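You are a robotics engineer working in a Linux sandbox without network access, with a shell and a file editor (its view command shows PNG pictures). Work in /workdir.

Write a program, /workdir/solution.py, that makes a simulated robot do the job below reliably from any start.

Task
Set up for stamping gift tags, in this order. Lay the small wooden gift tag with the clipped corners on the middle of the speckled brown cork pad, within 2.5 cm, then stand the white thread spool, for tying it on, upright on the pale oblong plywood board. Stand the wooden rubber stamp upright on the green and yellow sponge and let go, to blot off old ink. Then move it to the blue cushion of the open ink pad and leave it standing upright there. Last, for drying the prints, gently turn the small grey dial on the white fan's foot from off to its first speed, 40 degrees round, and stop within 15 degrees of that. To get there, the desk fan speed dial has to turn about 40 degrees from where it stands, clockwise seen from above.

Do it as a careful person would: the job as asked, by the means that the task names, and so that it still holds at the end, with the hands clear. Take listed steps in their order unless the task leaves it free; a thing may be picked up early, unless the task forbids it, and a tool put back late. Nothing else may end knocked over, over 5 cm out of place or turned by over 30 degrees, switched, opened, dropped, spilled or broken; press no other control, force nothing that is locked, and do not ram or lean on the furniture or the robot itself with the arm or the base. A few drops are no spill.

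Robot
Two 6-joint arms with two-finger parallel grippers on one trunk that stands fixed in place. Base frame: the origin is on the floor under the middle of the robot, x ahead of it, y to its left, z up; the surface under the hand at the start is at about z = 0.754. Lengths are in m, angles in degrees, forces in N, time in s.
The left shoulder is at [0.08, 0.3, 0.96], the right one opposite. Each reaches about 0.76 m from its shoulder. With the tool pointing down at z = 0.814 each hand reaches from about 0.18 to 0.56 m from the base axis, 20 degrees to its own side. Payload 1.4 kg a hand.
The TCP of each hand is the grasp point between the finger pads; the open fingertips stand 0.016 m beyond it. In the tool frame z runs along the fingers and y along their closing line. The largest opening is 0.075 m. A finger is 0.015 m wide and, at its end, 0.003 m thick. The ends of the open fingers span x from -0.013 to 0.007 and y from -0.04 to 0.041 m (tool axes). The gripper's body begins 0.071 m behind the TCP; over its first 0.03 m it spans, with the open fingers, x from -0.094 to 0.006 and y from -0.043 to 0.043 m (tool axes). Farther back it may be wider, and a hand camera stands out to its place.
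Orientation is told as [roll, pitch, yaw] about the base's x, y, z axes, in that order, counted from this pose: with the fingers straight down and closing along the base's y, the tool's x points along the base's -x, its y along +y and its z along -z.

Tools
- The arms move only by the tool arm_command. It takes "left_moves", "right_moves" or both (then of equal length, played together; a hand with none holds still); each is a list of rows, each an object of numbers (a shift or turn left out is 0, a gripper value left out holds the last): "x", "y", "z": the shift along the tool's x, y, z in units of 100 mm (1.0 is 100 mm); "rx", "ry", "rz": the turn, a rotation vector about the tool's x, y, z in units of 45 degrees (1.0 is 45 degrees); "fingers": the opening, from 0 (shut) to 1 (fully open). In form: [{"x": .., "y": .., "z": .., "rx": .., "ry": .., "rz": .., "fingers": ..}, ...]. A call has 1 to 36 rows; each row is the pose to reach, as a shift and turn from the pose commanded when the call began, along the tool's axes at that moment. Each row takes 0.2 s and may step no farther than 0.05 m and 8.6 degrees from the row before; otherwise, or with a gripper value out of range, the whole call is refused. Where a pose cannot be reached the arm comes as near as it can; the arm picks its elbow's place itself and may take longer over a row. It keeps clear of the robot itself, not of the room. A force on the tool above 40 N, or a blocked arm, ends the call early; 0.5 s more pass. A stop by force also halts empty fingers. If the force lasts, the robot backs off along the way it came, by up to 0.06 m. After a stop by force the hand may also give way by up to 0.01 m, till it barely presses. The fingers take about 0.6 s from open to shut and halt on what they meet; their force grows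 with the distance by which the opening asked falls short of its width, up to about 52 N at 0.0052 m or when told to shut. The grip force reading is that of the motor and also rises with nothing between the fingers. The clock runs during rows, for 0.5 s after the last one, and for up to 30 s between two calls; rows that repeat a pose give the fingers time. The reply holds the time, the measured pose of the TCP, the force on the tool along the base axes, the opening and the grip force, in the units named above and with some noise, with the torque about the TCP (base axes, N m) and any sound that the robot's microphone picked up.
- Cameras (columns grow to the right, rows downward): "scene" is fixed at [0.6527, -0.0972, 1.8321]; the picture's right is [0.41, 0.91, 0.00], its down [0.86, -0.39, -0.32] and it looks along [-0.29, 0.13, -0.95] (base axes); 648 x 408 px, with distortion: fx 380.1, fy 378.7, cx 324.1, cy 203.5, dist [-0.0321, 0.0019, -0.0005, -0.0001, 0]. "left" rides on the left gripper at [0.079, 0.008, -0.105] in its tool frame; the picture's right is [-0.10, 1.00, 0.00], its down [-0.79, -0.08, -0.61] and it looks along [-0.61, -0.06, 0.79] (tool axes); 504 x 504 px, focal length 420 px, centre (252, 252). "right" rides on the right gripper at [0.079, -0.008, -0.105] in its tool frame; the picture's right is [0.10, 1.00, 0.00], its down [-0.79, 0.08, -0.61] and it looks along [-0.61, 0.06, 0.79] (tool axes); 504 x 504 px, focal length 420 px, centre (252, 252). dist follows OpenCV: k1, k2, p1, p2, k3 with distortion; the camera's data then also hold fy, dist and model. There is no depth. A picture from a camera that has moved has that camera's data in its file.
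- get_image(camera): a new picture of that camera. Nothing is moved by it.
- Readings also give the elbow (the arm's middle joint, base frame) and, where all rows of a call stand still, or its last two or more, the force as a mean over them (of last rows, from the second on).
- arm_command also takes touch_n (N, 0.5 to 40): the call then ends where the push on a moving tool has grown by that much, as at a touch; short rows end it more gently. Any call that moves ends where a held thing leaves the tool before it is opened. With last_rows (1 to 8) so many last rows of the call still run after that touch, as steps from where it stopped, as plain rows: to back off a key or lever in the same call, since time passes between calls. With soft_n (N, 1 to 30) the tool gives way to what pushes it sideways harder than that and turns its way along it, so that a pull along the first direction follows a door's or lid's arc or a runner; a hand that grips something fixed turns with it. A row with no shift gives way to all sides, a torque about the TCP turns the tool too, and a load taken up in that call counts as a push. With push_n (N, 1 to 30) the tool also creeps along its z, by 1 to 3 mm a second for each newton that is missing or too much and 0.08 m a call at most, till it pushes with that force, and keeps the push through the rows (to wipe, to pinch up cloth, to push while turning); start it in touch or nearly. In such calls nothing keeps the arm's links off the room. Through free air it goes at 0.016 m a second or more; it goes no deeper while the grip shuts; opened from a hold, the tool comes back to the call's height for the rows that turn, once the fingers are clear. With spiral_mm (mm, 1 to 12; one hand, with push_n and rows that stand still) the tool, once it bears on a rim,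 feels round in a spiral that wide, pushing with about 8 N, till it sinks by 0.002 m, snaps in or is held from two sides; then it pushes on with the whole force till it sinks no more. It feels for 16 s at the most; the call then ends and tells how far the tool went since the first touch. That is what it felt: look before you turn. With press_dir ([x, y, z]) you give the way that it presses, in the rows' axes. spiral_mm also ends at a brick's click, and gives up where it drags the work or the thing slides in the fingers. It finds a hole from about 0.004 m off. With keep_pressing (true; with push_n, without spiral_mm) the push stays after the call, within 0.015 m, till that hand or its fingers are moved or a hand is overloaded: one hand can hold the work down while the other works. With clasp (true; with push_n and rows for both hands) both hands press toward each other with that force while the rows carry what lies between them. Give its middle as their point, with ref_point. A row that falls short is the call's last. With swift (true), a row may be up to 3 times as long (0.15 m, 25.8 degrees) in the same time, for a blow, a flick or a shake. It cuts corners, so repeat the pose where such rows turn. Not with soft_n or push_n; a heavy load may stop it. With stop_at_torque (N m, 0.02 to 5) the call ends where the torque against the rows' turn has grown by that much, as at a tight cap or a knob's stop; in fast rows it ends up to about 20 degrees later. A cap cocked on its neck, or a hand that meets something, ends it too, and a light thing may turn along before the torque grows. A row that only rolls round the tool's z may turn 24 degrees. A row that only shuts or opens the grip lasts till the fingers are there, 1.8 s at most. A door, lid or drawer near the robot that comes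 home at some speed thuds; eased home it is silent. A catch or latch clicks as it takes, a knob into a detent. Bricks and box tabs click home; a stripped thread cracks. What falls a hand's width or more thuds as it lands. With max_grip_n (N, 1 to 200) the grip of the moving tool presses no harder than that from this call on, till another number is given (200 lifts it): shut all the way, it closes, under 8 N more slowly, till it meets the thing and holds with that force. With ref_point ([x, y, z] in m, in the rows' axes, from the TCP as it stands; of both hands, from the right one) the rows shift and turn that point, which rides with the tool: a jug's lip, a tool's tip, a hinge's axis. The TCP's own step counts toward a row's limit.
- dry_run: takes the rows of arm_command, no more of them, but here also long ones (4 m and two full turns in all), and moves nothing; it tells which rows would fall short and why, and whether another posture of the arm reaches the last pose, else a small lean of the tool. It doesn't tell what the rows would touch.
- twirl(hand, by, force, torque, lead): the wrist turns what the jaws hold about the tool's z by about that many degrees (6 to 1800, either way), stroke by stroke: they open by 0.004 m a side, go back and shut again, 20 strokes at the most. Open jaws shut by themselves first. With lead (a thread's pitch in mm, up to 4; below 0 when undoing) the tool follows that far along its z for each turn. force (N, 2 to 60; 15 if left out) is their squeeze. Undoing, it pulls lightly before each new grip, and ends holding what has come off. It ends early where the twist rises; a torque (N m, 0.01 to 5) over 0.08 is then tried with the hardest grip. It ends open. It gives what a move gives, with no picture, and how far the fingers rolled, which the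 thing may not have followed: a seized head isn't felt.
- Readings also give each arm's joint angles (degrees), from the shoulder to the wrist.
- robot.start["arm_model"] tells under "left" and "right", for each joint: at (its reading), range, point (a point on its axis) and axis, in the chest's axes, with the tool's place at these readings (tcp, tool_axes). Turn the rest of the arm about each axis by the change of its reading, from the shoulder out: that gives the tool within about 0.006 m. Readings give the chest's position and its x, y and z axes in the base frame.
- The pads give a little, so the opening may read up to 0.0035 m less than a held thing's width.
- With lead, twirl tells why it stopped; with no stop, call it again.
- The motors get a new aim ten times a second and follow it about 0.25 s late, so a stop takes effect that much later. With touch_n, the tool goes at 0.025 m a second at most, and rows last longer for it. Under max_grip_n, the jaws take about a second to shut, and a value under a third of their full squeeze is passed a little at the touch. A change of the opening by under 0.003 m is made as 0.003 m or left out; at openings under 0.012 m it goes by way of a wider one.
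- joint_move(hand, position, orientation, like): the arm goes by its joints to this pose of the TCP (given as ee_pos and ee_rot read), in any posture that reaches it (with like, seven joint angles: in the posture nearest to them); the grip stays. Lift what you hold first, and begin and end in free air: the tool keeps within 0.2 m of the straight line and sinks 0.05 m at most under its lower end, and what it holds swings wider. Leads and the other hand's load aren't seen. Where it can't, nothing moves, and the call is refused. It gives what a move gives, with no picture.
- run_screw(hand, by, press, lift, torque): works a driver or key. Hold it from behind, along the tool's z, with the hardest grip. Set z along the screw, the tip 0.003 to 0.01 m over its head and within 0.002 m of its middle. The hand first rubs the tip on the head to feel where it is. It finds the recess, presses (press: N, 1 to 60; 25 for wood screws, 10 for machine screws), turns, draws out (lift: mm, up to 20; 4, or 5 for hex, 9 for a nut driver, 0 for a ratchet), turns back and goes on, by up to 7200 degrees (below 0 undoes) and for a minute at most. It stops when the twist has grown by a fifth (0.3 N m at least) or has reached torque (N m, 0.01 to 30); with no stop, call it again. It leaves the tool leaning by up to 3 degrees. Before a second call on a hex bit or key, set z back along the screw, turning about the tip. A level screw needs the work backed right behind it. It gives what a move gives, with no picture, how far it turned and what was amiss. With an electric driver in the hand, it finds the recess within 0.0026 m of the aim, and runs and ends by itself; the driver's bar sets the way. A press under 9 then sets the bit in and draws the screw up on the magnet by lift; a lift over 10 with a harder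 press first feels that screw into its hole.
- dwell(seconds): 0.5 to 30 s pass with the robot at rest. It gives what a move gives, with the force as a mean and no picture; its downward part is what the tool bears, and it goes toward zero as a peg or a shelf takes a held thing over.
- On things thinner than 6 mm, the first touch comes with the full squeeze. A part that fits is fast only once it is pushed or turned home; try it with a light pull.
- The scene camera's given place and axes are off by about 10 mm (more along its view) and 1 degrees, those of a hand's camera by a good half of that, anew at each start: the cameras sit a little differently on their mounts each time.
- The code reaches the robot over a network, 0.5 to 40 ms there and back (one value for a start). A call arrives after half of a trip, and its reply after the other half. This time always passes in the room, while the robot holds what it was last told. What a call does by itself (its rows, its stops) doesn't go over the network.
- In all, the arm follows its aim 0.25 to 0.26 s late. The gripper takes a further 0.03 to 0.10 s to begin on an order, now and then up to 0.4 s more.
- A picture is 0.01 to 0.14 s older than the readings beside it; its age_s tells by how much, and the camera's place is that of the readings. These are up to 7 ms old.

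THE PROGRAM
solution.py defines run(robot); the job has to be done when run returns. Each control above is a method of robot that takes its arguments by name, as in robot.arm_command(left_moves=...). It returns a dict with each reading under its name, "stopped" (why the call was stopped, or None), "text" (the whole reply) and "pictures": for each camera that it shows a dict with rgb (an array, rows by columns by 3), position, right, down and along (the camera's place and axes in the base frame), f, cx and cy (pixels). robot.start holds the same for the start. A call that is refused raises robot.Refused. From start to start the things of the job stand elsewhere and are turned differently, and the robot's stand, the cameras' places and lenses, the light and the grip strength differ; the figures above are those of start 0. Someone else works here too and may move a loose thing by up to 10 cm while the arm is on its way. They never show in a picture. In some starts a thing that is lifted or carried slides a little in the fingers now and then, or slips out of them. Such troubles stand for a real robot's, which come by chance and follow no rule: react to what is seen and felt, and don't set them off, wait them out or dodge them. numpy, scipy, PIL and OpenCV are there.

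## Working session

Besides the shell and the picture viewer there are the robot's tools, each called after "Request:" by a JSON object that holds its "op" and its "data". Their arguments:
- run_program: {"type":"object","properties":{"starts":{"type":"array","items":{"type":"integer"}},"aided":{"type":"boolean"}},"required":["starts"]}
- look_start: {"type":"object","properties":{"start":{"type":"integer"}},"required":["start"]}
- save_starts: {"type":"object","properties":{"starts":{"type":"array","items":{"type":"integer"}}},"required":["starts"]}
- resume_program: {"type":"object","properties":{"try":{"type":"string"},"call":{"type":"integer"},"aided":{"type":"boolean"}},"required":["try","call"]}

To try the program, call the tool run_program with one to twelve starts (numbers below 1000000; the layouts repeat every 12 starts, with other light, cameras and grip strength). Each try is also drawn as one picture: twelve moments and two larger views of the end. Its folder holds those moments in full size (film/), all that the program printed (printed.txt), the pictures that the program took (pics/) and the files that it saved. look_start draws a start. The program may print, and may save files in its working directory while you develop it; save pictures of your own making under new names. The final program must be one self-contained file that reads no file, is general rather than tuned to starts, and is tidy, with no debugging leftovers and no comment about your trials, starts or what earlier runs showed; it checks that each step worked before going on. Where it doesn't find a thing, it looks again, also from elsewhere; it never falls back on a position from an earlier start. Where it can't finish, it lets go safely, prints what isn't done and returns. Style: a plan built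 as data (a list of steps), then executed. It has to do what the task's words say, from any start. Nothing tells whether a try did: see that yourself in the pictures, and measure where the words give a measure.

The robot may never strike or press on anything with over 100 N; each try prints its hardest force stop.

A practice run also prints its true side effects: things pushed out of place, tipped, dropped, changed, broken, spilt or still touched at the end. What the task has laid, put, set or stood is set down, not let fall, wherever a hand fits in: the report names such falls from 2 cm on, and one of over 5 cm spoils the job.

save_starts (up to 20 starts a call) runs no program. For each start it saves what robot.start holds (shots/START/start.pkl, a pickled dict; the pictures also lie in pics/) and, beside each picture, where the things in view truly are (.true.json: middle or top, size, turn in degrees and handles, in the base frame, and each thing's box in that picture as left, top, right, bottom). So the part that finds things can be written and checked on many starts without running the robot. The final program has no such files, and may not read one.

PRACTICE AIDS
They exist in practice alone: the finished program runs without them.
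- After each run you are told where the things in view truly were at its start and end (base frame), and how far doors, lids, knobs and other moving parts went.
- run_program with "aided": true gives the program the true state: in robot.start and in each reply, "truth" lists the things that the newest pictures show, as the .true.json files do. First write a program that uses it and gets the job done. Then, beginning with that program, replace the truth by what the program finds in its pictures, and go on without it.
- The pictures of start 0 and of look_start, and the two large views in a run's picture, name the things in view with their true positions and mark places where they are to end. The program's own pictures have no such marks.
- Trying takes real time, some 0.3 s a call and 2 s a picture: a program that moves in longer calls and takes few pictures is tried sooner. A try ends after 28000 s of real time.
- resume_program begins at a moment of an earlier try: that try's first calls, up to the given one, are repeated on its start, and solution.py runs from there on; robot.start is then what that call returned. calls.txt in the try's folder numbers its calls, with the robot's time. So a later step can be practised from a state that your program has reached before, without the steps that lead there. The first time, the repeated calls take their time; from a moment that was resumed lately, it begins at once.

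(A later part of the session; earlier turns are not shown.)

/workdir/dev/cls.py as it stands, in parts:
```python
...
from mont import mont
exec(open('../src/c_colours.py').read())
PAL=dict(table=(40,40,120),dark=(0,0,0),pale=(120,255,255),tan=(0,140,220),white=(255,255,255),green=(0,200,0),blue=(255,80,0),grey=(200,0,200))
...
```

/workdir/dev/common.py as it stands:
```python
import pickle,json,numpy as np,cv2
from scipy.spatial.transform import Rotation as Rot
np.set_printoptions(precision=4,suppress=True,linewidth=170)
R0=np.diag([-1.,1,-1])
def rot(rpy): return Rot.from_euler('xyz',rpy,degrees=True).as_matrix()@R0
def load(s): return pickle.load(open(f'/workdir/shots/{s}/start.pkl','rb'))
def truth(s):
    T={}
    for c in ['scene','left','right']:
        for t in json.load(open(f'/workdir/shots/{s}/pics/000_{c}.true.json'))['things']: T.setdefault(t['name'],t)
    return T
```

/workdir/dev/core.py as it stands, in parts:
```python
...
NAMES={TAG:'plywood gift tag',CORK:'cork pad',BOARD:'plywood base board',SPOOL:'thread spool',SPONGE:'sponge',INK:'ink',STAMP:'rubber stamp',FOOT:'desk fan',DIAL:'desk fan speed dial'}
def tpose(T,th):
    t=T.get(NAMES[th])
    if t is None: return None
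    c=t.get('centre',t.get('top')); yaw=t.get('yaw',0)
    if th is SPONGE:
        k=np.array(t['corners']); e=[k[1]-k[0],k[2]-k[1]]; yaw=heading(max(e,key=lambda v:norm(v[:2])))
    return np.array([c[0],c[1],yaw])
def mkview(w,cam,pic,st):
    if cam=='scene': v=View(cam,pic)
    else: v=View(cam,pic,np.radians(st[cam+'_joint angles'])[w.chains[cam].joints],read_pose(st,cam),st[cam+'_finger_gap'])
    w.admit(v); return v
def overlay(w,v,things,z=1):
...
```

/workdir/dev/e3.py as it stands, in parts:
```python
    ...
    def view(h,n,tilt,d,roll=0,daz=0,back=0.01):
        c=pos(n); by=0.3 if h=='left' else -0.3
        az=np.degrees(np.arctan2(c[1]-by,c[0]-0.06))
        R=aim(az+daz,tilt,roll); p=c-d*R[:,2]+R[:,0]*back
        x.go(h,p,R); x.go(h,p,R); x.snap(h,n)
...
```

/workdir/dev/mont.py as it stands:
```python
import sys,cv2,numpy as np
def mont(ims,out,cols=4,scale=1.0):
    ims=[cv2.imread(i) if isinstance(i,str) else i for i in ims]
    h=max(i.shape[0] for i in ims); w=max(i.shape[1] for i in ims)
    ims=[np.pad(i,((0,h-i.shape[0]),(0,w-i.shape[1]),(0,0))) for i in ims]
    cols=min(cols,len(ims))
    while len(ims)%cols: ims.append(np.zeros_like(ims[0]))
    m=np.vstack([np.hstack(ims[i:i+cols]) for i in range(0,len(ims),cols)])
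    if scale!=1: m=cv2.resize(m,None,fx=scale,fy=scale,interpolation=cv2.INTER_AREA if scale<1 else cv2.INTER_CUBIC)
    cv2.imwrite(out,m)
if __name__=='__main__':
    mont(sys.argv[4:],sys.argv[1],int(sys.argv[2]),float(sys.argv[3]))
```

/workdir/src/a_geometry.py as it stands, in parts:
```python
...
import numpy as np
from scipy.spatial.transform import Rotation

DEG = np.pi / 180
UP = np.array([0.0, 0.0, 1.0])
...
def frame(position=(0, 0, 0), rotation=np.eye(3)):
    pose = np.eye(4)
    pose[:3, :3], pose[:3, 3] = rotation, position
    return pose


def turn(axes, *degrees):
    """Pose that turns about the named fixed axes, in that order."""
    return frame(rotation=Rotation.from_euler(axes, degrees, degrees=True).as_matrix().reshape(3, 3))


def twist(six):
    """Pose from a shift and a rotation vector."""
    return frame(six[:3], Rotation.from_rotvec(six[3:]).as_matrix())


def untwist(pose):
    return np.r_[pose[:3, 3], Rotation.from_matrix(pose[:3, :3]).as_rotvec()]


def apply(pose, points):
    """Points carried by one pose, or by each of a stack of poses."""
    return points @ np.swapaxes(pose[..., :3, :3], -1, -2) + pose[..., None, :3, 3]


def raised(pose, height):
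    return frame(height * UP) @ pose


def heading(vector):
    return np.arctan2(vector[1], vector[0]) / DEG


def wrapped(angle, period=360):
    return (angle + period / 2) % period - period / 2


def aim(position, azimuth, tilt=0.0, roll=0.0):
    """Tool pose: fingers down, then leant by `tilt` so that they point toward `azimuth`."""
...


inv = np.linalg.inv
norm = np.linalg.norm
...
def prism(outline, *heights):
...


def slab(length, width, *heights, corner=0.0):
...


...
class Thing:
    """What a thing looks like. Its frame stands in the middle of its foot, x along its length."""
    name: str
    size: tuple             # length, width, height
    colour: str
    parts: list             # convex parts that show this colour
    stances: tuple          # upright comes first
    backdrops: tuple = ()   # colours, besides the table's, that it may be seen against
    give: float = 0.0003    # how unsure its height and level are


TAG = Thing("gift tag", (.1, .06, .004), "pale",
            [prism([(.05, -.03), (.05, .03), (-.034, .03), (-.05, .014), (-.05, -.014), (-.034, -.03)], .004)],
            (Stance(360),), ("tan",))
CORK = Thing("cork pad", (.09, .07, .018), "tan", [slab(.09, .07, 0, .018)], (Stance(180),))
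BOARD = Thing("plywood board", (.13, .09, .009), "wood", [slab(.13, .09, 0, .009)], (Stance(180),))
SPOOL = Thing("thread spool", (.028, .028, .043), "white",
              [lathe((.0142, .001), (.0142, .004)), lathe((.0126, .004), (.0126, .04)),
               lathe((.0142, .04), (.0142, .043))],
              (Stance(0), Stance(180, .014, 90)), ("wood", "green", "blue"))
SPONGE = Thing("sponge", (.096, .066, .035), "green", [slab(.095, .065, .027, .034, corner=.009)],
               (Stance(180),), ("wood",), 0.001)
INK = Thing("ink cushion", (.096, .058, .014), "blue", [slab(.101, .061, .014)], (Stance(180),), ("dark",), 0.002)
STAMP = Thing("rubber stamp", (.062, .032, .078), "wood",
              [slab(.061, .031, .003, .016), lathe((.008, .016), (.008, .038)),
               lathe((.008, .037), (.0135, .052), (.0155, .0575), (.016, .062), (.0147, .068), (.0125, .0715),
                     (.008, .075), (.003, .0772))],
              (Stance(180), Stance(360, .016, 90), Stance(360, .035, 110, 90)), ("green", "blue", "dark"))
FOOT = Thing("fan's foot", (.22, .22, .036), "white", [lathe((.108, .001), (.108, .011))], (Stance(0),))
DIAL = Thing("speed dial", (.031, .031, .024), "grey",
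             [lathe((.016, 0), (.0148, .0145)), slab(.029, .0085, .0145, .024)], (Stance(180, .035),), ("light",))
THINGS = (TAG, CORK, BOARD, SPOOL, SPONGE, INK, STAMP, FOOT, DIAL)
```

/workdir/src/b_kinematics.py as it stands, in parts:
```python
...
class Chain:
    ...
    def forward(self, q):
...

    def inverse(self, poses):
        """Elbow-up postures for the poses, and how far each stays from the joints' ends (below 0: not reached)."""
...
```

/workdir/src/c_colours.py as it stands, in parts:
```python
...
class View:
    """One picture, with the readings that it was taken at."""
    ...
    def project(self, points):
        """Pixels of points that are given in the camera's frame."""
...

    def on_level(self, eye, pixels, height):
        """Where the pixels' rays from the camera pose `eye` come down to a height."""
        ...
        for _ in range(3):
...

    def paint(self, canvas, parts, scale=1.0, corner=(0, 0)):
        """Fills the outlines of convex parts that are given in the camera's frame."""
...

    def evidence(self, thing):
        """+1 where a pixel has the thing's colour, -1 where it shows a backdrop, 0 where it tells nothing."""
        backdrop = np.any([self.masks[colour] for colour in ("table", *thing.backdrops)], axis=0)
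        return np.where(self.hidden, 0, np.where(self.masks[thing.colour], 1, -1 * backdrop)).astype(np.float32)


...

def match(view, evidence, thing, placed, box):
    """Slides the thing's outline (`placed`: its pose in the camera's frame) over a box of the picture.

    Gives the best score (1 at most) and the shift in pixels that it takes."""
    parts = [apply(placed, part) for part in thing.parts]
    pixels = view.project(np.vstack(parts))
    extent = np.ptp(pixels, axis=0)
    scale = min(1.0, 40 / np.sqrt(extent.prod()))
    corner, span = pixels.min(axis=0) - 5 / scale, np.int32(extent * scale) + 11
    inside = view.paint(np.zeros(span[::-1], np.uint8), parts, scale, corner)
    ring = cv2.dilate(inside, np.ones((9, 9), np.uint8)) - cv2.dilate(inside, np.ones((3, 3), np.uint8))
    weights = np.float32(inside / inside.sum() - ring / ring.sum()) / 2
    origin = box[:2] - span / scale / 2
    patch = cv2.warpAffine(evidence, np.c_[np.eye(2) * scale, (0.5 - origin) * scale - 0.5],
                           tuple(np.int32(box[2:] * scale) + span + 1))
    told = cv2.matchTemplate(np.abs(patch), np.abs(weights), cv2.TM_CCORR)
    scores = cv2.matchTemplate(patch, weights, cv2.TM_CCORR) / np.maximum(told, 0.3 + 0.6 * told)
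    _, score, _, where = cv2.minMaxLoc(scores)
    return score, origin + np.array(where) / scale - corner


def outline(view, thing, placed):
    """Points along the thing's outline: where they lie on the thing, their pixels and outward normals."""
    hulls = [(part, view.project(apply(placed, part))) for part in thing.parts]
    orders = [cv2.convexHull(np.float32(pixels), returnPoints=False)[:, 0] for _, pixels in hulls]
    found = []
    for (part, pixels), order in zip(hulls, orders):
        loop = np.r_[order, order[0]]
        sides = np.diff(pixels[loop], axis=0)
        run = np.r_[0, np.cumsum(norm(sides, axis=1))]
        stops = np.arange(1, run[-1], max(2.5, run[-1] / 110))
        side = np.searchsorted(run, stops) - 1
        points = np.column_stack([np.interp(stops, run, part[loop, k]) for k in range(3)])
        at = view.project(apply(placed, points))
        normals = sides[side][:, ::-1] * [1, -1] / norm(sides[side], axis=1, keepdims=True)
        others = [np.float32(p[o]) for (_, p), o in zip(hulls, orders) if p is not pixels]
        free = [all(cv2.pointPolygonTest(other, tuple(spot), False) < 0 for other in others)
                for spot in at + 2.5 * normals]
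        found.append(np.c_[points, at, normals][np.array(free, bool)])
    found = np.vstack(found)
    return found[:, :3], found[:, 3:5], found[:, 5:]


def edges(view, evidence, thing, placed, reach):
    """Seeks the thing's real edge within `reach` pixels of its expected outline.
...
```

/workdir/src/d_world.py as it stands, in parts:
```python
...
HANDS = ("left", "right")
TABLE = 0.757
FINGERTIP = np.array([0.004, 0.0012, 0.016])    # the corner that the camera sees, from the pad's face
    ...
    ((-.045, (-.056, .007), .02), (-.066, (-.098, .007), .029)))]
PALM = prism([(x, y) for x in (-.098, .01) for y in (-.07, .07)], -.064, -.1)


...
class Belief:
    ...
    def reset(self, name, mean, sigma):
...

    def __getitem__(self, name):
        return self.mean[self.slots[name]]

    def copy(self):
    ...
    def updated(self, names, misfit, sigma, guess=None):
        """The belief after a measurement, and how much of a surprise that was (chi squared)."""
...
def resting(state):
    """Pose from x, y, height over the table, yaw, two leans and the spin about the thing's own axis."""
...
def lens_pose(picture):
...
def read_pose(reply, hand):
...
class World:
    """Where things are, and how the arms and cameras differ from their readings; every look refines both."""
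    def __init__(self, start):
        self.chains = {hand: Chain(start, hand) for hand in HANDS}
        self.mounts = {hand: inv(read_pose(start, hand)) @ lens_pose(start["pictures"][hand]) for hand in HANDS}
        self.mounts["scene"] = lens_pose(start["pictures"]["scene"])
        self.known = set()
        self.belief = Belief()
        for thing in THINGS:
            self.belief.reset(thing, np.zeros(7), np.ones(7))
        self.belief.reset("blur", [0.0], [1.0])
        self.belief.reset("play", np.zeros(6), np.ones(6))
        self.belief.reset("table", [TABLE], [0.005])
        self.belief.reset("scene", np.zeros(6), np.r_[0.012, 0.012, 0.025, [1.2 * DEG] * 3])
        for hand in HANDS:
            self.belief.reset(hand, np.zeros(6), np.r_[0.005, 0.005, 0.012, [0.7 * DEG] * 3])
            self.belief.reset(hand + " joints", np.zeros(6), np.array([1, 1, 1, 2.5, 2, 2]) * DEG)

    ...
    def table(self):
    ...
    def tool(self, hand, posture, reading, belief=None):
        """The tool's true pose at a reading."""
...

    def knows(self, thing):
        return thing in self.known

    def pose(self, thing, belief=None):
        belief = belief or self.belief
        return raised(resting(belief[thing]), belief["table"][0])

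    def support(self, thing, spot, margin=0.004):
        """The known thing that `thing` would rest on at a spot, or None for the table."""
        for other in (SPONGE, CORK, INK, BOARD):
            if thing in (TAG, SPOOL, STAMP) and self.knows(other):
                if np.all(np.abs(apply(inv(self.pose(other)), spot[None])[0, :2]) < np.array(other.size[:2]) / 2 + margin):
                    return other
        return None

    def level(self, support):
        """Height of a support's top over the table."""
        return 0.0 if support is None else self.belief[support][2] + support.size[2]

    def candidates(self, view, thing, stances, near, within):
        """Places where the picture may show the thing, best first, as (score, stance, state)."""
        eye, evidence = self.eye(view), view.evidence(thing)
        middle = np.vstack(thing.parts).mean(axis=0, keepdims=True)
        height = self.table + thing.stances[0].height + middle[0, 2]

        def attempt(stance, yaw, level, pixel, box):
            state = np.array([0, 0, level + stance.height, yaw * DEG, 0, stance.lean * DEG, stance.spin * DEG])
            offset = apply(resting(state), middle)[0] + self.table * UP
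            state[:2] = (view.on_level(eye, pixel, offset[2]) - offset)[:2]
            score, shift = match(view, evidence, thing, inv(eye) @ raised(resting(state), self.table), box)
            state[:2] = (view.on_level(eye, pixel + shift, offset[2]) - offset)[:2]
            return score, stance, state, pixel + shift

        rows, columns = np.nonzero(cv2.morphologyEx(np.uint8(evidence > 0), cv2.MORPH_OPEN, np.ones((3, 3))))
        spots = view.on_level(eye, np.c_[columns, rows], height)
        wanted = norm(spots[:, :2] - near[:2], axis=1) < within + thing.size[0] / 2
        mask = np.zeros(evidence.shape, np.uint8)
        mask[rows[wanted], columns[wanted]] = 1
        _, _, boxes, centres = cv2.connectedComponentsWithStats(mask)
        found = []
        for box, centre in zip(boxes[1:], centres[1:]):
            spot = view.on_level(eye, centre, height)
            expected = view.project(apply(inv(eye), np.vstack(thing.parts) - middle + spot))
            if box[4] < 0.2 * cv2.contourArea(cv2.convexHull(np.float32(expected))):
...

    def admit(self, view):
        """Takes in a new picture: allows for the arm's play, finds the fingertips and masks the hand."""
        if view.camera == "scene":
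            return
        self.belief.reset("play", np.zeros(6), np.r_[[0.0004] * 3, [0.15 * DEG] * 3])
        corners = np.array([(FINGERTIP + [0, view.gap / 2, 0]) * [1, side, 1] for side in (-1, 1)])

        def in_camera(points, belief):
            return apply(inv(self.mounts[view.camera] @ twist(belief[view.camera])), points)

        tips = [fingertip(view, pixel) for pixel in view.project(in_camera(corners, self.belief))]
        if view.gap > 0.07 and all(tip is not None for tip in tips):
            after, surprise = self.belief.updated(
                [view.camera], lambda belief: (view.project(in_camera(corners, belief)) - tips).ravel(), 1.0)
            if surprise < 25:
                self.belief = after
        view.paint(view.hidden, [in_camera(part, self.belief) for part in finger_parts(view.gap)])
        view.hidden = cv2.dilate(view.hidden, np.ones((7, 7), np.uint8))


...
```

View /workdir/v/a.png

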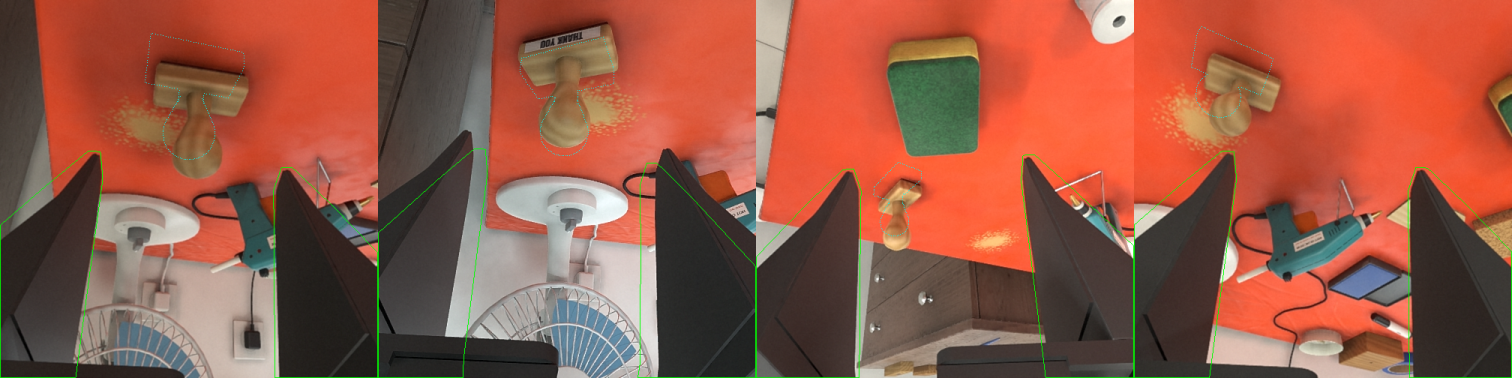

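```bash
cd /workdir; python3 - <<'E'
p='src/a_geometry.py'; s=open(p).read()
s=s.replace('''    give: float = 0.0003    # how unsure its height and level are
''','''    give: float = 0.0003    # how unsure its height and level are

    def __post_init__(self):
        self.points = np.vstack(self.parts)
        self.middle = (self.points.min(axis=0) + self.points.max(axis=0)) / 2
''')
s=s.replace('''    """Points carried by one pose, or by each of a stack of poses."""
    return points @ np.swapaxes(pose[..., :3, :3], -1, -2) + pose[..., None, :3, 3]''','''    """A point or points carried by one pose, or by each of a stack of poses."""
    shift = pose[..., :3, 3] if np.ndim(points) == 1 else pose[..., None, :3, 3]
    return points @ np.swapaxes(pose[..., :3, :3], -1, -2) + shift''')
open(p,'w').write(s)

p='src/c_colours.py'; s=open(p).read()
a=s.index('def match('); b=s.index('def outline(')
s=s[:a]+'''def match(view, evidence, thing, placed, reach):
    """Slides the thing's outline (`placed`: its pose in the camera's frame) up to `reach` pixels each way.

    Gives the best score (1 at most) and the pixel that the thing's middle then lies on."""
    parts = [apply(placed, part) for part in thing.parts]
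    pixels = view.project(np.vstack(parts))
    extent = np.ptp(pixels, axis=0) + 1
    scale = min(1.0, 40 / np.sqrt(extent.prod()))
    corner, span = pixels.min(axis=0) - 5 / scale, np.int32(extent * scale) + 11
    inside = view.paint(np.zeros(span[::-1], np.uint8), parts, scale, corner)
    ring = cv2.dilate(inside, np.ones((9, 9), np.uint8)) - cv2.dilate(inside, np.ones((3, 3), np.uint8))
    weights = np.float32(inside / inside.sum() - ring / ring.sum()) / 2
    steps = int(reach * scale) + 1
    patch = cv2.warpAffine(evidence, np.c_[np.eye(2) * scale, (0.5 - corner) * scale - 0.5 + steps],
                           tuple(span + 2 * steps))
    told = cv2.matchTemplate(np.abs(patch), np.abs(weights), cv2.TM_CCORR)
    scores = cv2.matchTemplate(patch, weights, cv2.TM_CCORR) / np.maximum(told, 0.3 + 0.6 * told)
    _, score, _, where = cv2.minMaxLoc(scores)
    return score, view.project(apply(placed, thing.middle)) + (np.array(where) - steps) / scale


'''+s[b:]
s=s.replace('''    def evidence(self, thing):''','''    def shown(self, points):
        """Share of the points, given in the camera's frame, that lie in the picture and aren't masked."""
        columns, rows = np.int32(np.clip(self.project(points), -1, np.array(self.hidden.shape[::-1]))).T + 1
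        return np.mean((np.pad(self.hidden, 1, constant_values=1)[rows, columns] == 0) & (points[:, 2] > 0.04))

    def evidence(self, thing):''')
open(p,'w').write(s)

p='src/d_world.py'; s=open(p).read()
s=s.replace('''PALM = prism([(x, y) for x in (-.098, .01) for y in (-.07, .07)], -.064, -.1)
''','')
s=s.replace('''    def __getitem__(self, name):''','''    def loosen(self, name, sigma):
        self.cov[self.slots[name], self.slots[name]] += np.square(sigma)

    def __getitem__(self, name):''')
a=s.index('    def knows(self'); b=s.index('    def admit(')
s=s[:a]+'''    def pose(self, thing, belief=None):
        belief = belief or self.belief
        return raised(resting(belief[thing]), belief["table"][0])

    def place(self, thing):
        return apply(self.pose(thing), thing.middle)

    def placed(self, view, thing, belief=None):
        """The thing's pose in the camera's frame."""
        return inv(self.eye(view, belief)) @ self.pose(thing, belief)

    def support(self, thing, spot, margin=0.003):
        """The known thing that `thing` would rest on at a spot, or None for the table."""
        for other in (SPONGE, CORK, INK, BOARD):
            if thing in (TAG, SPOOL, STAMP) and other in self.known:
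                if np.all(np.abs(apply(inv(self.pose(other)), spot)[:2]) < np.array(other.size[:2]) / 2 + margin):
                    return other
        return None

    def level(self, support):
        """Height of a support's top over the table."""
        return 0.0 if support is None else self.belief[support][2] + support.size[2]

    def cores(self, view, evidence, thing, near, within):
        """Pixels in the thick of patches of the thing's colour that are about as broad as it would look there."""
        eye, height = self.eye(view), self.table + thing.stances[0].height + thing.middle[2]
        depth = cv2.distanceTransform(np.uint8(cv2.blur(evidence, (3, 3)) > 0.1), cv2.DIST_L2, 3)
        rows, columns = np.nonzero(depth)
        far = norm(view.on_level(eye, np.c_[columns, rows], height)[:, :2] - near[:2], axis=1) > within
        depth[rows[far], columns[far]] = 0
        for _ in range(60):
            _, radius, _, pixel = cv2.minMaxLoc(depth)
            if radius < 1.9:
                return
            expected = view.project(apply(inv(eye), thing.points - thing.middle + view.on_level(eye, pixel, height)))
            breadth, length = sorted(cv2.minAreaRect(np.float32(expected))[1])
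            cv2.circle(depth, pixel, int(max(1.3 * radius, 0.3 * length)), 0, -1)
            if 0.15 * breadth < radius < 0.9 * breadth and length < 600:
                yield np.array(pixel), length

    def candidates(self, view, thing, near, within, stances):
        """States in which the picture may show the thing, best first, as (score, stance, state)."""
        eye, evidence = self.eye(view), view.evidence(thing)

        def attempt(stance, yaw, level, pixel, reach):
            state = np.array([0, 0, level + stance.height, yaw * DEG, 0, stance.lean * DEG, stance.spin * DEG])
            offset = apply(resting(state), thing.middle) + self.table * UP
            state[:2] = (view.on_level(eye, pixel, offset[2]) - offset)[:2]
            score, pixel = match(view, evidence, thing, inv(eye) @ raised(resting(state), self.table), reach)
            state[:2] = (view.on_level(eye, pixel, offset[2]) - offset)[:2]
            return score, yaw, pixel, state

        found = []
        for core, length in self.cores(view, evidence, thing, near, within):
            under = [view.on_level(eye, core, self.table + rise) for rise in (0.01, 0.04, 0.08)]
            for support in {None, *(self.support(thing, spot, 0.02) for spot in under)}:
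                for stance in stances:
                    yaw, pixel = 0, core
                    for turns, reach in ((range(0, 360, 20), 0.5), (range(-20, 21, 10), 0.2), ((-5, 0, 5), 0.1)):
                        score, yaw, pixel, state = max(
                            (attempt(stance, yaw + by, self.level(support), pixel, reach * length)
                             for by in turns if abs(by) < max(stance.period, 1)), key=lambda tried: tried[0])
                    if score > 0.55 and self.support(thing, apply(resting(state), thing.middle)) is support and not any(
                            norm(state[:3] - other[:3]) < 0.005 and stance == how for _, how, other in found):
                        found.append((score, stance, state))
        return sorted(found, key=lambda tried: -tried[0])

    def measure(self, view, thing, before, pixel=None):
        """Fits the thing's outline, from a belief and, if given, the pixel of its middle. Gives (quality, belief)."""
        evidence = view.evidence(thing)
        unknowns = [view.camera, "table", "blur", thing] + [view.camera + " joints", "play"] * (view.camera in HANDS)
        per_mm = 0.001 * view.focal[0] / norm(self.placed(view, thing, before)[:3, 3])
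        before.reset("blur", [0.0], [0.3 + 0.1 * per_mm])
        after = before

        def seen(belief, points):
            return view.project(apply(self.placed(view, thing, belief), points))

        if pixel is not None:
            after, _ = before.updated(unknowns, lambda belief: seen(belief, thing.middle) - pixel, 1 + per_mm)
        for reach in (round(2 + 3 * per_mm), round(2 + per_mm), 2):
            points, pixels, normals, telling, total = edges(view, evidence, thing, self.placed(view, thing, after), reach)
            if len(points) < max(8, 0.35 * total):
                return 0.0, before

            def misfit(belief):
                return ((seen(belief, points) - pixels) * normals).sum(axis=1) + belief["blur"]

            sigma = (0.4 + 0.15 * per_mm) * np.sqrt(max(1, len(points) / 14))
            after, surprise = before.updated(unknowns, misfit, sigma, after)
        inliers = (np.abs(misfit(after)) < 0.7 + 0.5 * per_mm).sum()
        return inliers / max(telling, 0.55 * total) - max(0, surprise - 12) / 50, after

    def confirm(self, view, thing, shown=0.4):
        """Says whether the picture shows a known thing where it was, and learns from it if so."""
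        if thing not in self.known or view.shown(apply(self.placed(view, thing), thing.points)) < shown:
            return False
        score, pixel = match(view, view.evidence(thing), thing, self.placed(view, thing), 0.1 * view.focal[0])
        quality, after = self.measure(view, thing, self.belief.copy(), pixel) if score > 0.5 else (0.0, None)
        if quality > 0.7:
            self.belief = after
        return quality > 0.7

    def seek(self, view, thing, near, within, stances=None):
        """Says whether the picture shows the thing within some distance of a spot, and puts it there if so."""
        best, chosen = 0.0, None
        for score, stance, state in self.candidates(view, thing, near, within, stances or thing.stances[:1])[:4]:
            give = thing.give if state[2] - stance.height < 0.002 else 0.002
            lean = give / thing.size[0]
            before = self.belief.copy()
            before.reset(thing, state, [0.05, 0.05, give, 1.0 if stance.period else 1e-3,
                                        lean, lean + 0.05 * bool(stance.lean), 1e-3])
            quality, after = self.measure(view, thing, before)
            if quality > 0.6 and score + quality > best:
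                best, chosen = score + quality, after
        if chosen is not None:
            self.belief = chosen
            self.known.add(thing)
        return chosen is not None

'''+s[b:]
s=s.replace('''        self.belief.reset("play", np.zeros(6), np.r_[[0.0004] * 3, [0.15 * DEG] * 3])
''','''        self.belief.reset("play", np.zeros(6), np.r_[[0.0005] * 3, [0.15 * DEG] * 3])
        self.belief.loosen(view.camera + " joints", 0.06 * DEG)
''')
open(p,'w').write(s)
E
cd dev; cat > t2.py <<'E'
from core import *
import sys
for s in map(int,sys.argv[1:]):
    st,log=pickle.load(open(f'../runs/004_start{s}/log.pkl','rb')); st['pictures']=load(s)['pictures']
    T={t['name']:t for t in st['truth']}; w=World(st); ims=[]
    for i,d in enumerate(log):
        t0=time.time(); v=mkview(w,d['cam'],d['pic'],d['state']); seen=[]; out=''
        for th in THINGS:
            if th in (FOOT,DIAL) and (i>15 or d['cam']!='right'): continue
            if d['cam']=='scene': ok=w.seek(v,th,np.array([0.45,0.05]),0.45); how='s'
            else:
                ok=w.confirm(v,th,0.85); how='c'
                if not ok and (NAMES[th]==d['tag'] or th is FOOT and 'dial' in d['tag']): ok=w.seek(v,th,tpose(T,th)[:2],0.12 if th is not DIAL else .04); how='S'; out+='' if ok else ' MISS '+th.name
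            if ok: seen.append(th); out+=f" {how}-{th.name.split()[-1]}:{(w.pose(th)[0,3]-tpose(T,th)[0])*1000:.0f},{(w.pose(th)[1,3]-tpose(T,th)[1])*1000:.0f},{wrapped(w.belief[th][3]/DEG-tpose(T,th)[2],180)*bool(th.stances[0].period):.0f}"
        print(i,d['cam'][0],out,f'{time.time()-t0:.1f}s')
        ims.append(overlay(w,v,seen))
    print(w.table)
E
python3 t2.py 2 8 10
```

```text
0 s  s-tag:-11,-1,0 s-pad:-5,8,-0 s-board:-3,20,-0 s-spool:-8,19,-0 s-sponge:-10,16,0 s-cushion:-10,14,-0 s-stamp:-13,10,1 1.6s
1 r  c-cushion:-5,4,1 0.1s
2 r  0.1s
3 r  c-tag:-4,4,1 0.1s
4 r  c-cushion:-4,2,1 0.1s
5 r  c-pad:-9,6,-0 c-sponge:-11,2,1 0.1s
6 r  c-spool:-13,4,-0 c-sponge:-12,1,1 0.1s
7 r  c-pad:-11,5,-1 c-sponge:-12,3,1 0.1s
8 r  c-stamp:-12,3,0 0.1s
9 r  c-tag:-13,5,0 c-stamp:-12,5,-0 0.1s
10 r  S-stamp:-12,-0,1 0.2s
11 r  S-stamp:-7,5,-0 0.2s
12 r  c-stamp:-11,3,-0 0.1s
13 r  S-foot:-6,3,-0 S-dial:-2,3,0 0.1s
14 r  c-foot:-6,4,-0 c-dial:-2,3,0 0.1s
15 r  c-foot:-7,4,-0 c-dial:-5,3,0 0.1s
16 r  0.0s
17 r  0.0s
18 r  0.0s
19 l  c-board:-7,2,-1 0.1s
20 l  c-pad:-6,2,-1 0.1s
21 l  c-pad:-5,2,-1 0.1s
22 l  c-pad:-5,1,-1 c-board:-3,1,-1 0.1s
23 l  c-tag:-8,-1,-0 c-pad:-7,2,-1 c-spool:-8,4,-0 c-sponge:-10,2,-0 0.2s
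24 l  c-spool:-7,3,-0 0.1s
25 l  c-spool:-7,3,-0 0.1s
26 l  c-tag:-7,-3,-1 0.1s
27 l  c-tag:-7,-3,-1 0.1s
28 l  c-pad:-4,-2,-1 c-cushion:-5,-7,-0 0.1s
29 l  c-board:-1,-4,-1 0.1s
30 l  c-cushion:-4,-8,-0 0.1s
31 l  c-cushion:-4,-8,-1 0.1s
32 l  c-sponge:-7,-1,-1 c-stamp:-10,-4,-1 0.1s
33 l  c-tag:-6,-3,-1 c-sponge:-6,-1,-0 c-stamp:-9,-4,-1 0.2s
0.7577491966893527
0 s  s-tag:-3,-28,-0 s-pad:1,-17,1 s-board:-0,-13,1 s-spool:-7,-18,-0 s-sponge:-8,-21,1 s-cushion:-7,-18,1 s-stamp:-9,-27,2 1.3s
1 r  0.0s
2 r  0.0s
3 r  0.1s
4 r  0.0s
5 r  c-pad:-2,1,-0 c-spool:1,5,-0 c-sponge:-3,2,0 0.2s
6 r  c-sponge:-2,3,0 0.1s
7 r  c-pad:-0,9,-1 c-spool:-3,7,-0 c-sponge:-6,3,0 0.2s
8 r  S-stamp:-2,3,-0 0.2s
9 r  c-tag:-2,5,-0 c-stamp:-3,6,-1 0.1s
10 r  c-stamp:-3,6,-0 0.1s
11 r  S-stamp:-3,7,-1 0.2s
12 r  S-stamp:-2,7,1 0.2s
13 r  S-foot:2,11,0 S-dial:6,10,1 0.2s
14 r  c-foot:3,11,0 c-dial:7,10,1 0.1s
15 r  c-foot:2,11,0 c-dial:5,10,1 0.1s
16 r  0.0s
17 r  0.0s
18 r  0.0s
19 l  c-pad:1,8,-1 c-spool:-2,5,-0 0.2s
20 l  c-pad:0,7,-1 c-spool:-2,5,-0 0.2s
21 l  c-pad:1,7,-1 c-spool:-2,5,-0 0.2s
22 l  c-pad:1,7,-1 c-spool:-2,5,-0 0.2s
23 l  c-spool:-1,3,-0 0.1s
24 l  c-spool:2,1,-0 0.1s
25 l  c-spool:0,2,-0 0.1s
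26 l  S-tag:-0,2,-1 0.2s
27 l  c-tag:-0,-0,-1 c-spool:1,1,-0 0.1s
28 l  c-pad:-0,1,-1 c-board:1,-1,-0 0.1s
29 l  c-board:-0,0,-0 0.1s
30 l  c-cushion:-3,0,0 0.1s
31 l  c-cushion:-3,1,0 0.1s
32 l  c-sponge:-3,0,0 c-stamp:-2,0,1 0.1s
33 l  S-sponge:-5,4,2 c-stamp:-2,-0,1 0.2s
0.7569061351820175
0 s  s-tag:10,8,0 s-pad:18,14,1 s-board:18,18,0 s-spool:6,5,-0 s-sponge:5,2,0 s-cushion:9,9,2 s-stamp:2,1,2 1.4s
1 r  c-cushion:5,16,2 c-stamp:4,4,1 0.1s
2 r  c-stamp:4,3,1 0.1s
3 r  0.0s
4 r  c-cushion:5,8,1 0.1s
5 r  c-pad:0,8,0 c-sponge:1,3,-0 0.1s
6 r  c-spool:-0,4,-0 c-sponge:0,3,-0 0.1s
7 r  c-tag:1,5,0 c-pad:1,9,0 c-board:1,10,0 c-spool:-2,6,-0 c-sponge:-1,3,0 0.3s
8 r  c-cushion:1,10,1 c-stamp:0,3,0 0.1s
9 r  c-spool:-4,8,-0 c-stamp:-1,5,1 0.1s
10 r  c-stamp:-2,4,0 0.1s
11 r  c-cushion:-4,8,1 c-stamp:-2,5,0 0.1s
12 r  c-cushion:-4,10,1 c-stamp:-2,5,0 0.1s
13 r  S-foot:5,7,0 S-dial:9,6,1 0.2s
14 r  c-foot:5,7,0 c-dial:9,7,1 0.1s
15 r  c-foot:3,7,-0 c-dial:6,6,1 0.1s
16 r  0.0s
17 r  0.0s
18 r  0.0s
19 l  c-tag:-4,5,1 c-pad:-2,5,0 c-board:-5,8,-0 0.2s
20 l  c-pad:-4,7,0 0.1s
21 l  c-tag:-4,6,0 0.1s
22 l  c-tag:-4,6,0 c-pad:-4,7,0 c-board:-4,8,-0 0.2s
23 l  c-spool:-6,7,-0 0.1s
24 l  S-spool:80,-30,-0 0.1s
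25 l  S-spool:77,-38,-0 0.1s
26 l  c-tag:-5,7,1 0.1s
27 l  S-tag:-8,2,0 0.2s
28 l  c-pad:-5,6,0 0.1s
29 l  c-board:-6,9,0 0.1s
30 l  c-cushion:-3,9,1 0.1s
31 l  c-cushion:-2,10,1 0.1s
32 l  c-sponge:-4,3,0 c-stamp:-1,3,1 0.1s
33 l  c-sponge:-4,3,0 c-stamp:-1,2,1 0.1s
0.7551711051577578
```

```bash
cd /workdir; sed -i 's/^TABLE = 0.757/TABLE = 0.76/; s/self.belief.reset("table", \[TABLE\], \[0.005\])/self.belief.reset("table", [TABLE], [0.003])/' src/d_world.py
sed -i 's/^from scipy.spatial.transform import Rotation/from scipy import ndimage\nfrom scipy.spatial.transform import Rotation/' src/a_geometry.py
cat > src/e_space.py <<'E'


# ---------------------------------------------------------------- room to move

OPENING = 0.075
TIP_BALLS = [(.002, .014, .002), (-.006, .014, .002)]      # x, z, radius
FINGER_BALLS = [(.002, 0, .004), (-.016, 0, .004), (0, -.02, .007), (-.03, -.02, .007), (-.003, -.045, .01),
                (-.048, -.047, .01), (-.007, -.07, .013), (-.046, -.07, .013), (-.086, -.073, .012)]
BODY_BALLS = [*((x, y, -.086, .016) for x in (-.081, -.044, -.009) for y in (-.028, 0, .028)),
              (-.044, 0, -.13, .036), (-.044, 0, -.185, .04), (-.095, 0, -.185, .038), (-.044, 0, -.25, .05),
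              (.02, 0, -.125, .016), (.055, 0, -.125, .013), (.092, 0, -.122, .015)]


def hand_balls(gap=OPENING, tips=True):
    """Balls (x, y, z, radius) that fill the hand, in the tool's frame."""
    return np.array(BODY_BALLS + [(x, side * (gap / 2 + radius), z, radius) for side in (-1, 1)
                                  for x, z, radius in FINGER_BALLS + TIP_BALLS * tips])


def load_balls(thing, grip):
    """The corners and edges of a held thing, in the tool's frame."""
    steps = (-0.5, 0, 0.5)
    points = np.array([(x, y, z) for x in steps for y in steps for z in (0, 1)]) * thing.size
    return np.c_[apply(inv(grip), points), np.zeros(len(points))]


def box_distance(points, half):
    beyond = np.abs(points) - half
    return norm(np.maximum(beyond, 0), axis=-1) + np.minimum(beyond.max(axis=-1), 0)


class Space:
    """Distances to what a hand could hit: known things, and clutter wherever no picture showed bare table."""
    CELL, CORNER, CELLS, CLUTTER = 0.01, np.array([0.05, -0.75, 0.005]), (95, 150, 22), 11

    def __init__(self, world):
        self.world, self.sights, self.field = world, [], None

    def note(self, view):
        bare = np.uint8(view.masks["table"] & (view.hidden == 0))
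        if view.camera == "scene":
            for thing in self.world.known - {FOOT, DIAL}:
                bulk = slab(thing.size[0] + 0.02, thing.size[1] + 0.02, 0, thing.size[2])
                view.paint(bare, [apply(self.world.placed(view, thing), bulk)])
            bare = cv2.morphologyEx(bare, cv2.MORPH_CLOSE, np.ones((3, 3)))
        self.sights.append((view, cv2.distanceTransform(np.pad(bare, 1), cv2.DIST_L2, 3)))
        self.field = None

    def carve(self):
        cells = np.indices((*self.CELLS[:2], self.CLUTTER)).reshape(3, -1).T
        for view, bare in self.sights:
            points = apply(inv(self.world.eye(view)), cells * self.CELL + self.CORNER + self.world.table * UP)
            columns, rows = np.int32(np.clip(view.project(points) + 1.5, 0, np.array(bare.shape[::-1]) - 1)).T
            cells = cells[bare[rows, columns] * points[:, 2] < 0.008 * view.focal[0]]
        free = np.ones(self.CELLS, bool)
        free[tuple(cells.T)] = False
        self.field = ndimage.distance_transform_edt(free) * self.CELL

    def from_clutter(self, points):
        if self.field is None:
            self.carve()
        cells = (points - self.CORNER - self.world.table * UP) / self.CELL
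        return ndimage.map_coordinates(self.field, np.moveaxis(cells, -1, 0), order=1, mode="nearest")

    def from_solids(self, points, ignore=()):
        """Distance from the table, the robot's stand, the things of the job and the fan's cage."""
        world = self.world
        stand = world.chains["left"].base
        distances = [points[..., 2] - world.table,
                     box_distance(points - [stand[0] - 0.1, 0, 0], [0.175, stand[1] + 0.15, world.table + 0.14])]
        for thing in world.known - {FOOT, DIAL, *ignore}:
            half = np.array(thing.size) / 2
            distances.append(box_distance(apply(inv(world.pose(thing)), points) - half[2] * UP, half))
        if {FOOT, DIAL} <= world.known:
            dial, foot = world.place(DIAL), world.place(FOOT)
            fan = frame([*dial[:2], world.table + 0.265]) @ turn("z", heading(foot - dial))
            local = apply(inv(fan), points)
            around = np.stack([local[..., 0] - 0.065, norm(local[..., 1:], axis=-1)], axis=-1)
            distances.append(box_distance(around, [0.03, 0.084]) - 0.05)
        return np.min(distances, axis=0)

    def risk(self, poses, balls, ignore=(), margin=0.02):
        """For each tool pose: 0 if the balls keep the margin, about 1 where they graze, far more where they hit."""
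        points = apply(poses, balls[:, :3])
        solid = (self.from_solids(points, ignore) - balls[:, 3]).min(axis=-1)
        clutter = np.maximum(0, 1 - (self.from_clutter(points) - balls[:, 3]) / margin) ** 2
        return (np.maximum(0, 1 - solid / margin) ** 2 + np.maximum(0, -solid) * 2000
                + clutter.max(axis=-1) + 0.1 * clutter.sum(axis=-1))
E
cat > src/f_arm.py <<'E'


# ---------------------------------------------------------------- moving an arm

class Setback(Exception):
    """Something didn't go as planned; the step looks again and starts over."""


class Arm:
    """One arm, steered by where its tool truly is."""

    def __init__(self, robot, world, space, hand):
        self.robot, self.world, self.space, self.hand = robot, world, space, hand
        self.chain = world.chains[hand]
        self.held = self.grip = None
        self.read(robot.start)

    def read(self, reply):
        self.posture = np.radians(reply[self.hand + "_joint angles"])[self.chain.joints]
        self.reading = read_pose(reply, self.hand)
        self.gap = reply[self.hand + "_finger_gap"]
        self.force = np.array(reply[self.hand + "_wrist_force"])
        self.stopped = reply.get("stopped")

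    @property
    def offsets(self):
        return self.world.belief[self.hand + " joints"]

    @property
    def pose(self):
        return self.world.tool(self.hand, self.posture, self.reading)

    @property
    def balls(self):
        hand = hand_balls(self.gap)
        return hand if self.held is None else np.vstack([hand, load_balls(self.held, self.grip)])

    def solve(self, poses):
        """Postures for true poses, and how many degrees their readings stay from the joints' ends."""
        postures, room = self.chain.inverse(poses)
        read = postures - self.offsets
        return postures, np.minimum(room, np.minimum(read - self.chain.low, self.chain.high - read).min(axis=1) / DEG)

    def send(self, rows, **options):
        self.read(self.robot.arm_command(**{self.hand + "_moves": rows}, **options))

    def follow(self, postures, pace=0.03, **options):
        """Runs through postures at `pace` metres a row, easing in and out. Ends early at a stop."""
        postures = np.vstack([self.posture + self.offsets, postures])
        dense = np.vstack([np.linspace(a, b, 8, endpoint=False) for a, b in zip(postures, postures[1:])] + [postures[-1:]])
        poses = self.chain.forward(dense)
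        steps = inv(poses[:-1]) @ poses[1:]
        effort = np.maximum(norm(steps[:, :3, 3], axis=1) / pace, Rotation.from_matrix(steps[:, :3, :3]).magnitude() / DEG / 5.5)
        run = np.r_[0, np.cumsum(effort + 1e-9)]
        stride = np.r_[0.5, np.ones(int(run[-1])), 0.5, 0]
        stops = np.cumsum(stride) / stride.sum() * run[-1]
        readings = self.chain.forward(np.column_stack([np.interp(stops, run, joint) for joint in dense.T]) - self.offsets)
        for part in np.array_split(readings, 1 + len(readings) // 36):
            rows = [untwist(step) * ([10] * 3 + [4 / np.pi] * 3) for step in inv(self.reading) @ part]
            self.send([dict(zip(("x", "y", "z", "rx", "ry", "rz"), row.tolist())) for row in rows], **options)
            if self.stopped:
                return

    def line(self, goal, pace=0.02, **options):
        """Moves the tool straight to a pose."""
        step = untwist(inv(self.pose) @ goal)
        shares = np.linspace(0, 1, 2 + int(norm(step[:3]) / 0.02))[1:]
        postures, _ = self.solve(np.array([self.pose @ twist(share * step) for share in shares]))
        self.follow(postures, pace, **options)

    def miss(self, goal):
        """How far the tool is from a pose, counting a degree as two millimetres."""
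        step = untwist(inv(self.pose) @ goal)
        return max(norm(step[:3]), 0.002 * norm(step[3:]) / DEG)

    def settle(self, goal, within=0.0012):
        """Makes up for what the soft joints have left of the way to a pose."""
        for _ in range(3):
            if self.miss(goal) < within or self.stopped:
                break
            self.line(goal)

    def route(self, goal):
        """Postures on the lowest, shortest way to a pose that keeps clear of things."""
        start = self.pose
        ends, _ = self.solve(goal)
        first, last = self.posture + self.offsets, ends[0]
        middle = self.chain.forward((first + last) / 2)
        across = np.cross(UP, goal[:3, 3] - start[:3, 3])
        across /= max(norm(across), 0.1)
        routes = [(0.0, np.array([first, last]))]
        for rise in (-0.02, 0.01, 0.04, 0.07, 0.1, 0.14):
            level = max(start[2, 3], goal[2, 3]) + rise
            for side in (0, 0.05, -0.05, 0.1, -0.1, 0.16, -0.16):
                vias = [raised(pose, max(0, level - pose[2, 3])) for pose in (start, frame(side * across) @ middle, goal)]
                routes.append((0.05 + 3 * (rise + 0.02) + abs(side), np.array(vias)))
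        vias, room = self.solve(np.concatenate([poses for _, poses in routes[1:]]))
        best = []
        for index, (cost, _) in enumerate(routes):
            chosen = slice(max(0, 3 * index - 3), 3 * index)
            postures = np.vstack([first, vias[chosen][room[chosen] > 0], last])
            dense = np.vstack([np.linspace(a, b, 12 if index else 40) for a, b in zip(postures, postures[1:])])
            poses = self.chain.forward(dense)
            lengths = norm(np.gradient(apply(poses, np.array([-0.02, 0, -0.05])), axis=0), axis=1)
            best.append((cost + 40 * self.space.risk(poses, self.balls) @ lengths, index, postures[1:]))
        return min(best)[2]

    def travel(self, goal, within=0.0012):
        """Brings the tool to a pose in free air."""
        if self.miss(goal) > within:
            self.follow(self.route(goal), 0.02 if self.held else 0.03)
            self.settle(goal, within)
            if self.stopped or self.miss(goal) > 0.015:
                raise Setback(f"the {self.hand} hand was held up on its way ({self.stopped or 'it fell short'})")

    def fingers(self, gap, force=200):
        """Opens or shuts the fingers where they are."""
        self.send([{"fingers": gap / OPENING}] * 3, max_grip_n=force)

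    def park(self):
        side = np.sign(self.chain.base[1])
        self.travel(aim([*(self.chain.base[:2] + [0.19, 0.25 * side]), TABLE + 0.19], 50 * side), 0.012)
E
cat > dev/x1.py <<'E'
import pickle
np.set_printoptions(precision=4,suppress=True,linewidth=170)
def run(robot):
    w=World(robot.start); sp=Space(w); A={h:Arm(robot,w,sp,h) for h in HANDS}
    def snap(cam,seek=()):
        r=robot.get_image(camera=cam); pic=r['pictures'][cam]
        v=View(cam,pic) if cam=='scene' else View(cam,pic,A[cam].posture,lens_pose(pic)@inv(w.mounts[cam]),A[cam].gap)
        w.admit(v); got=[t.name for t in THINGS if w.confirm(v,t,0.85)]
        for t,near,within in seek:
            if t.name not in got and w.seek(v,t,np.array(near),within): got.append(t.name+'!')
        sp.note(v); print(cam,got,[t.get('now') for t in r.get('truth',[]) if 'dial' in t['name']]); return v
    def show(a,tag):
        tips=apply(a.pose,np.array([[x,y,.016] for x in(-.008,.004) for y in(-a.gap/2,a.gap/2)]))
        print(tag,'tips',(tips[:,2]-w.table)*1000,'f',a.force,'stop',a.stopped,'gap',a.gap)
    def viewpose(a,t,az,tilt,d,row=130):
        R=aim([0,0,0],az,tilt); ray=np.array([0,(row-252)/420,1]); ray/=norm(ray)
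        return frame(w.place(t)-apply(R@w.mounts[a.hand],ray*d))@R
    for h in HANDS: A[h].follow(A[h].solve(aim([0.25,0.55 if h=='left' else -0.55,0.95],50 if h=='left' else -50))[0])
    snap('scene',[(t,(0.45,0.05),0.45) for t in THINGS[:7]])
    a=A['left']
    def rad(a,t): return heading(w.place(t)-a.chain.base)
    a.travel(viewpose(a,CORK,rad(a,CORK),0,0.25)); snap('left')
    a.travel(viewpose(a,TAG,-90,0,0.18)); snap('left',[(TAG,w.place(TAG),0.12)])
    p=w.pose(TAG); goal=aim(p[:3,3]+[0,0,0.016],heading(p[:,0])); 
    if a.solve(goal)[1][0]<0: goal=goal@turn('z',180)
    print('room',a.solve(goal)[1])
    a.travel(raised(goal,0.03)); a.line(raised(goal,0.008)); a.settle(raised(goal,0.008)); show(a,'hover'); print((a.pose[:3,3]-goal[:3,3])*1000)
    for k in range(12):
        a.send([{'z':0.015}]*2); show(a,k)
    a.line(raised(goal,0.02)); a.settle(raised(goal,0.02)); show(a,'up')
    a.line(raised(goal,-0.012),0.004,touch_n=4); show(a,'touch4')
    a.line(raised(goal,0.02)); a.settle(raised(goal,0.02)); show(a,'up')
    a.line(raised(goal,-0.012),0.002,touch_n=6); show(a,'touch6')
    a.fingers(0,20); show(a,'shut'); snap('left')
    a.line(raised(goal,0.05)); show(a,'lift'); snap('left')
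    a.line(raised(goal,0.01)); a.line(raised(goal,-0.012),0.002,touch_n=4); show(a,'down'); a.fingers(0.075); a.line(raised(goal,0.05)); a.park()
    a=A['right']
    a.travel(viewpose(a,SPONGE,rad(a,SPONGE),0,0.25)); snap('right')
    a.travel(aim([0.36,-0.18,0.98],10,15)); snap('right',[(FOOT,(0.7,-0.2),0.3)])
    a.travel(aim([0.40,-0.2,0.95],10,25)); snap('right',[(DIAL,w.place(FOOT),0.1)])
    for az,tilt,d in ((0,35,0.26),(15,40,0.22)):
        a.travel(viewpose(a,DIAL,rad(a,DIAL)+az,tilt,d,170)); snap('right')
    print('dial',w.belief[DIAL],w.place(FOOT))
    def grip(az,tilt=62): return aim(w.pose(DIAL)[:3,3]+[0,0,0.0085],az,tilt)@frame([0.001,0,-0.009])
    for az in range(-30,41,5):
        print(az,[ (round(a.solve(grip(az,t))[1][0]),round((sp.from_solids(apply(grip(az,t),hand_balls(.045)[:,:3]))-hand_balls(.045)[:,3]).min()*1000),round((sp.from_clutter(apply(grip(az,t),hand_balls(.045)[:,:3]))-hand_balls(.045)[:,3])[:16].min()*1000)) for t in (50,55,60,65,70)])
    a.fingers(0.05)
    for az0,az1 in ((18,3),(18,-8),(18,3)):
        g=grip(az0); a.travel(g@frame([0,0,-0.04])); a.line(g); a.settle(g); show(a,'at dial'); print(untwist(inv(g)@a.pose))
        a.fingers(0,15); show(a,'shut'); snap('right')
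        a.follow(a.solve(np.array([grip(z) for z in np.linspace(az0,az1,6)[1:]]))[0]); show(a,'turned'); print(untwist(inv(grip(az1))@a.pose),heading(a.pose[:,2]))
        snap('right'); a.fingers(0.05); a.line(a.pose@frame([0,0,-0.04]))
        a.travel(viewpose(a,DIAL,rad(a,DIAL),35,0.24,170)); snap('right',[(DIAL,w.place(DIAL),0.03)]); print('dial',w.belief[DIAL][:3],w.belief[DIAL][3]/DEG)
    a.park()
E
cat src/[a-f]_*.py dev/x1.py > solution.py; python3 -c "import solution"
```

```text
(no output)
```

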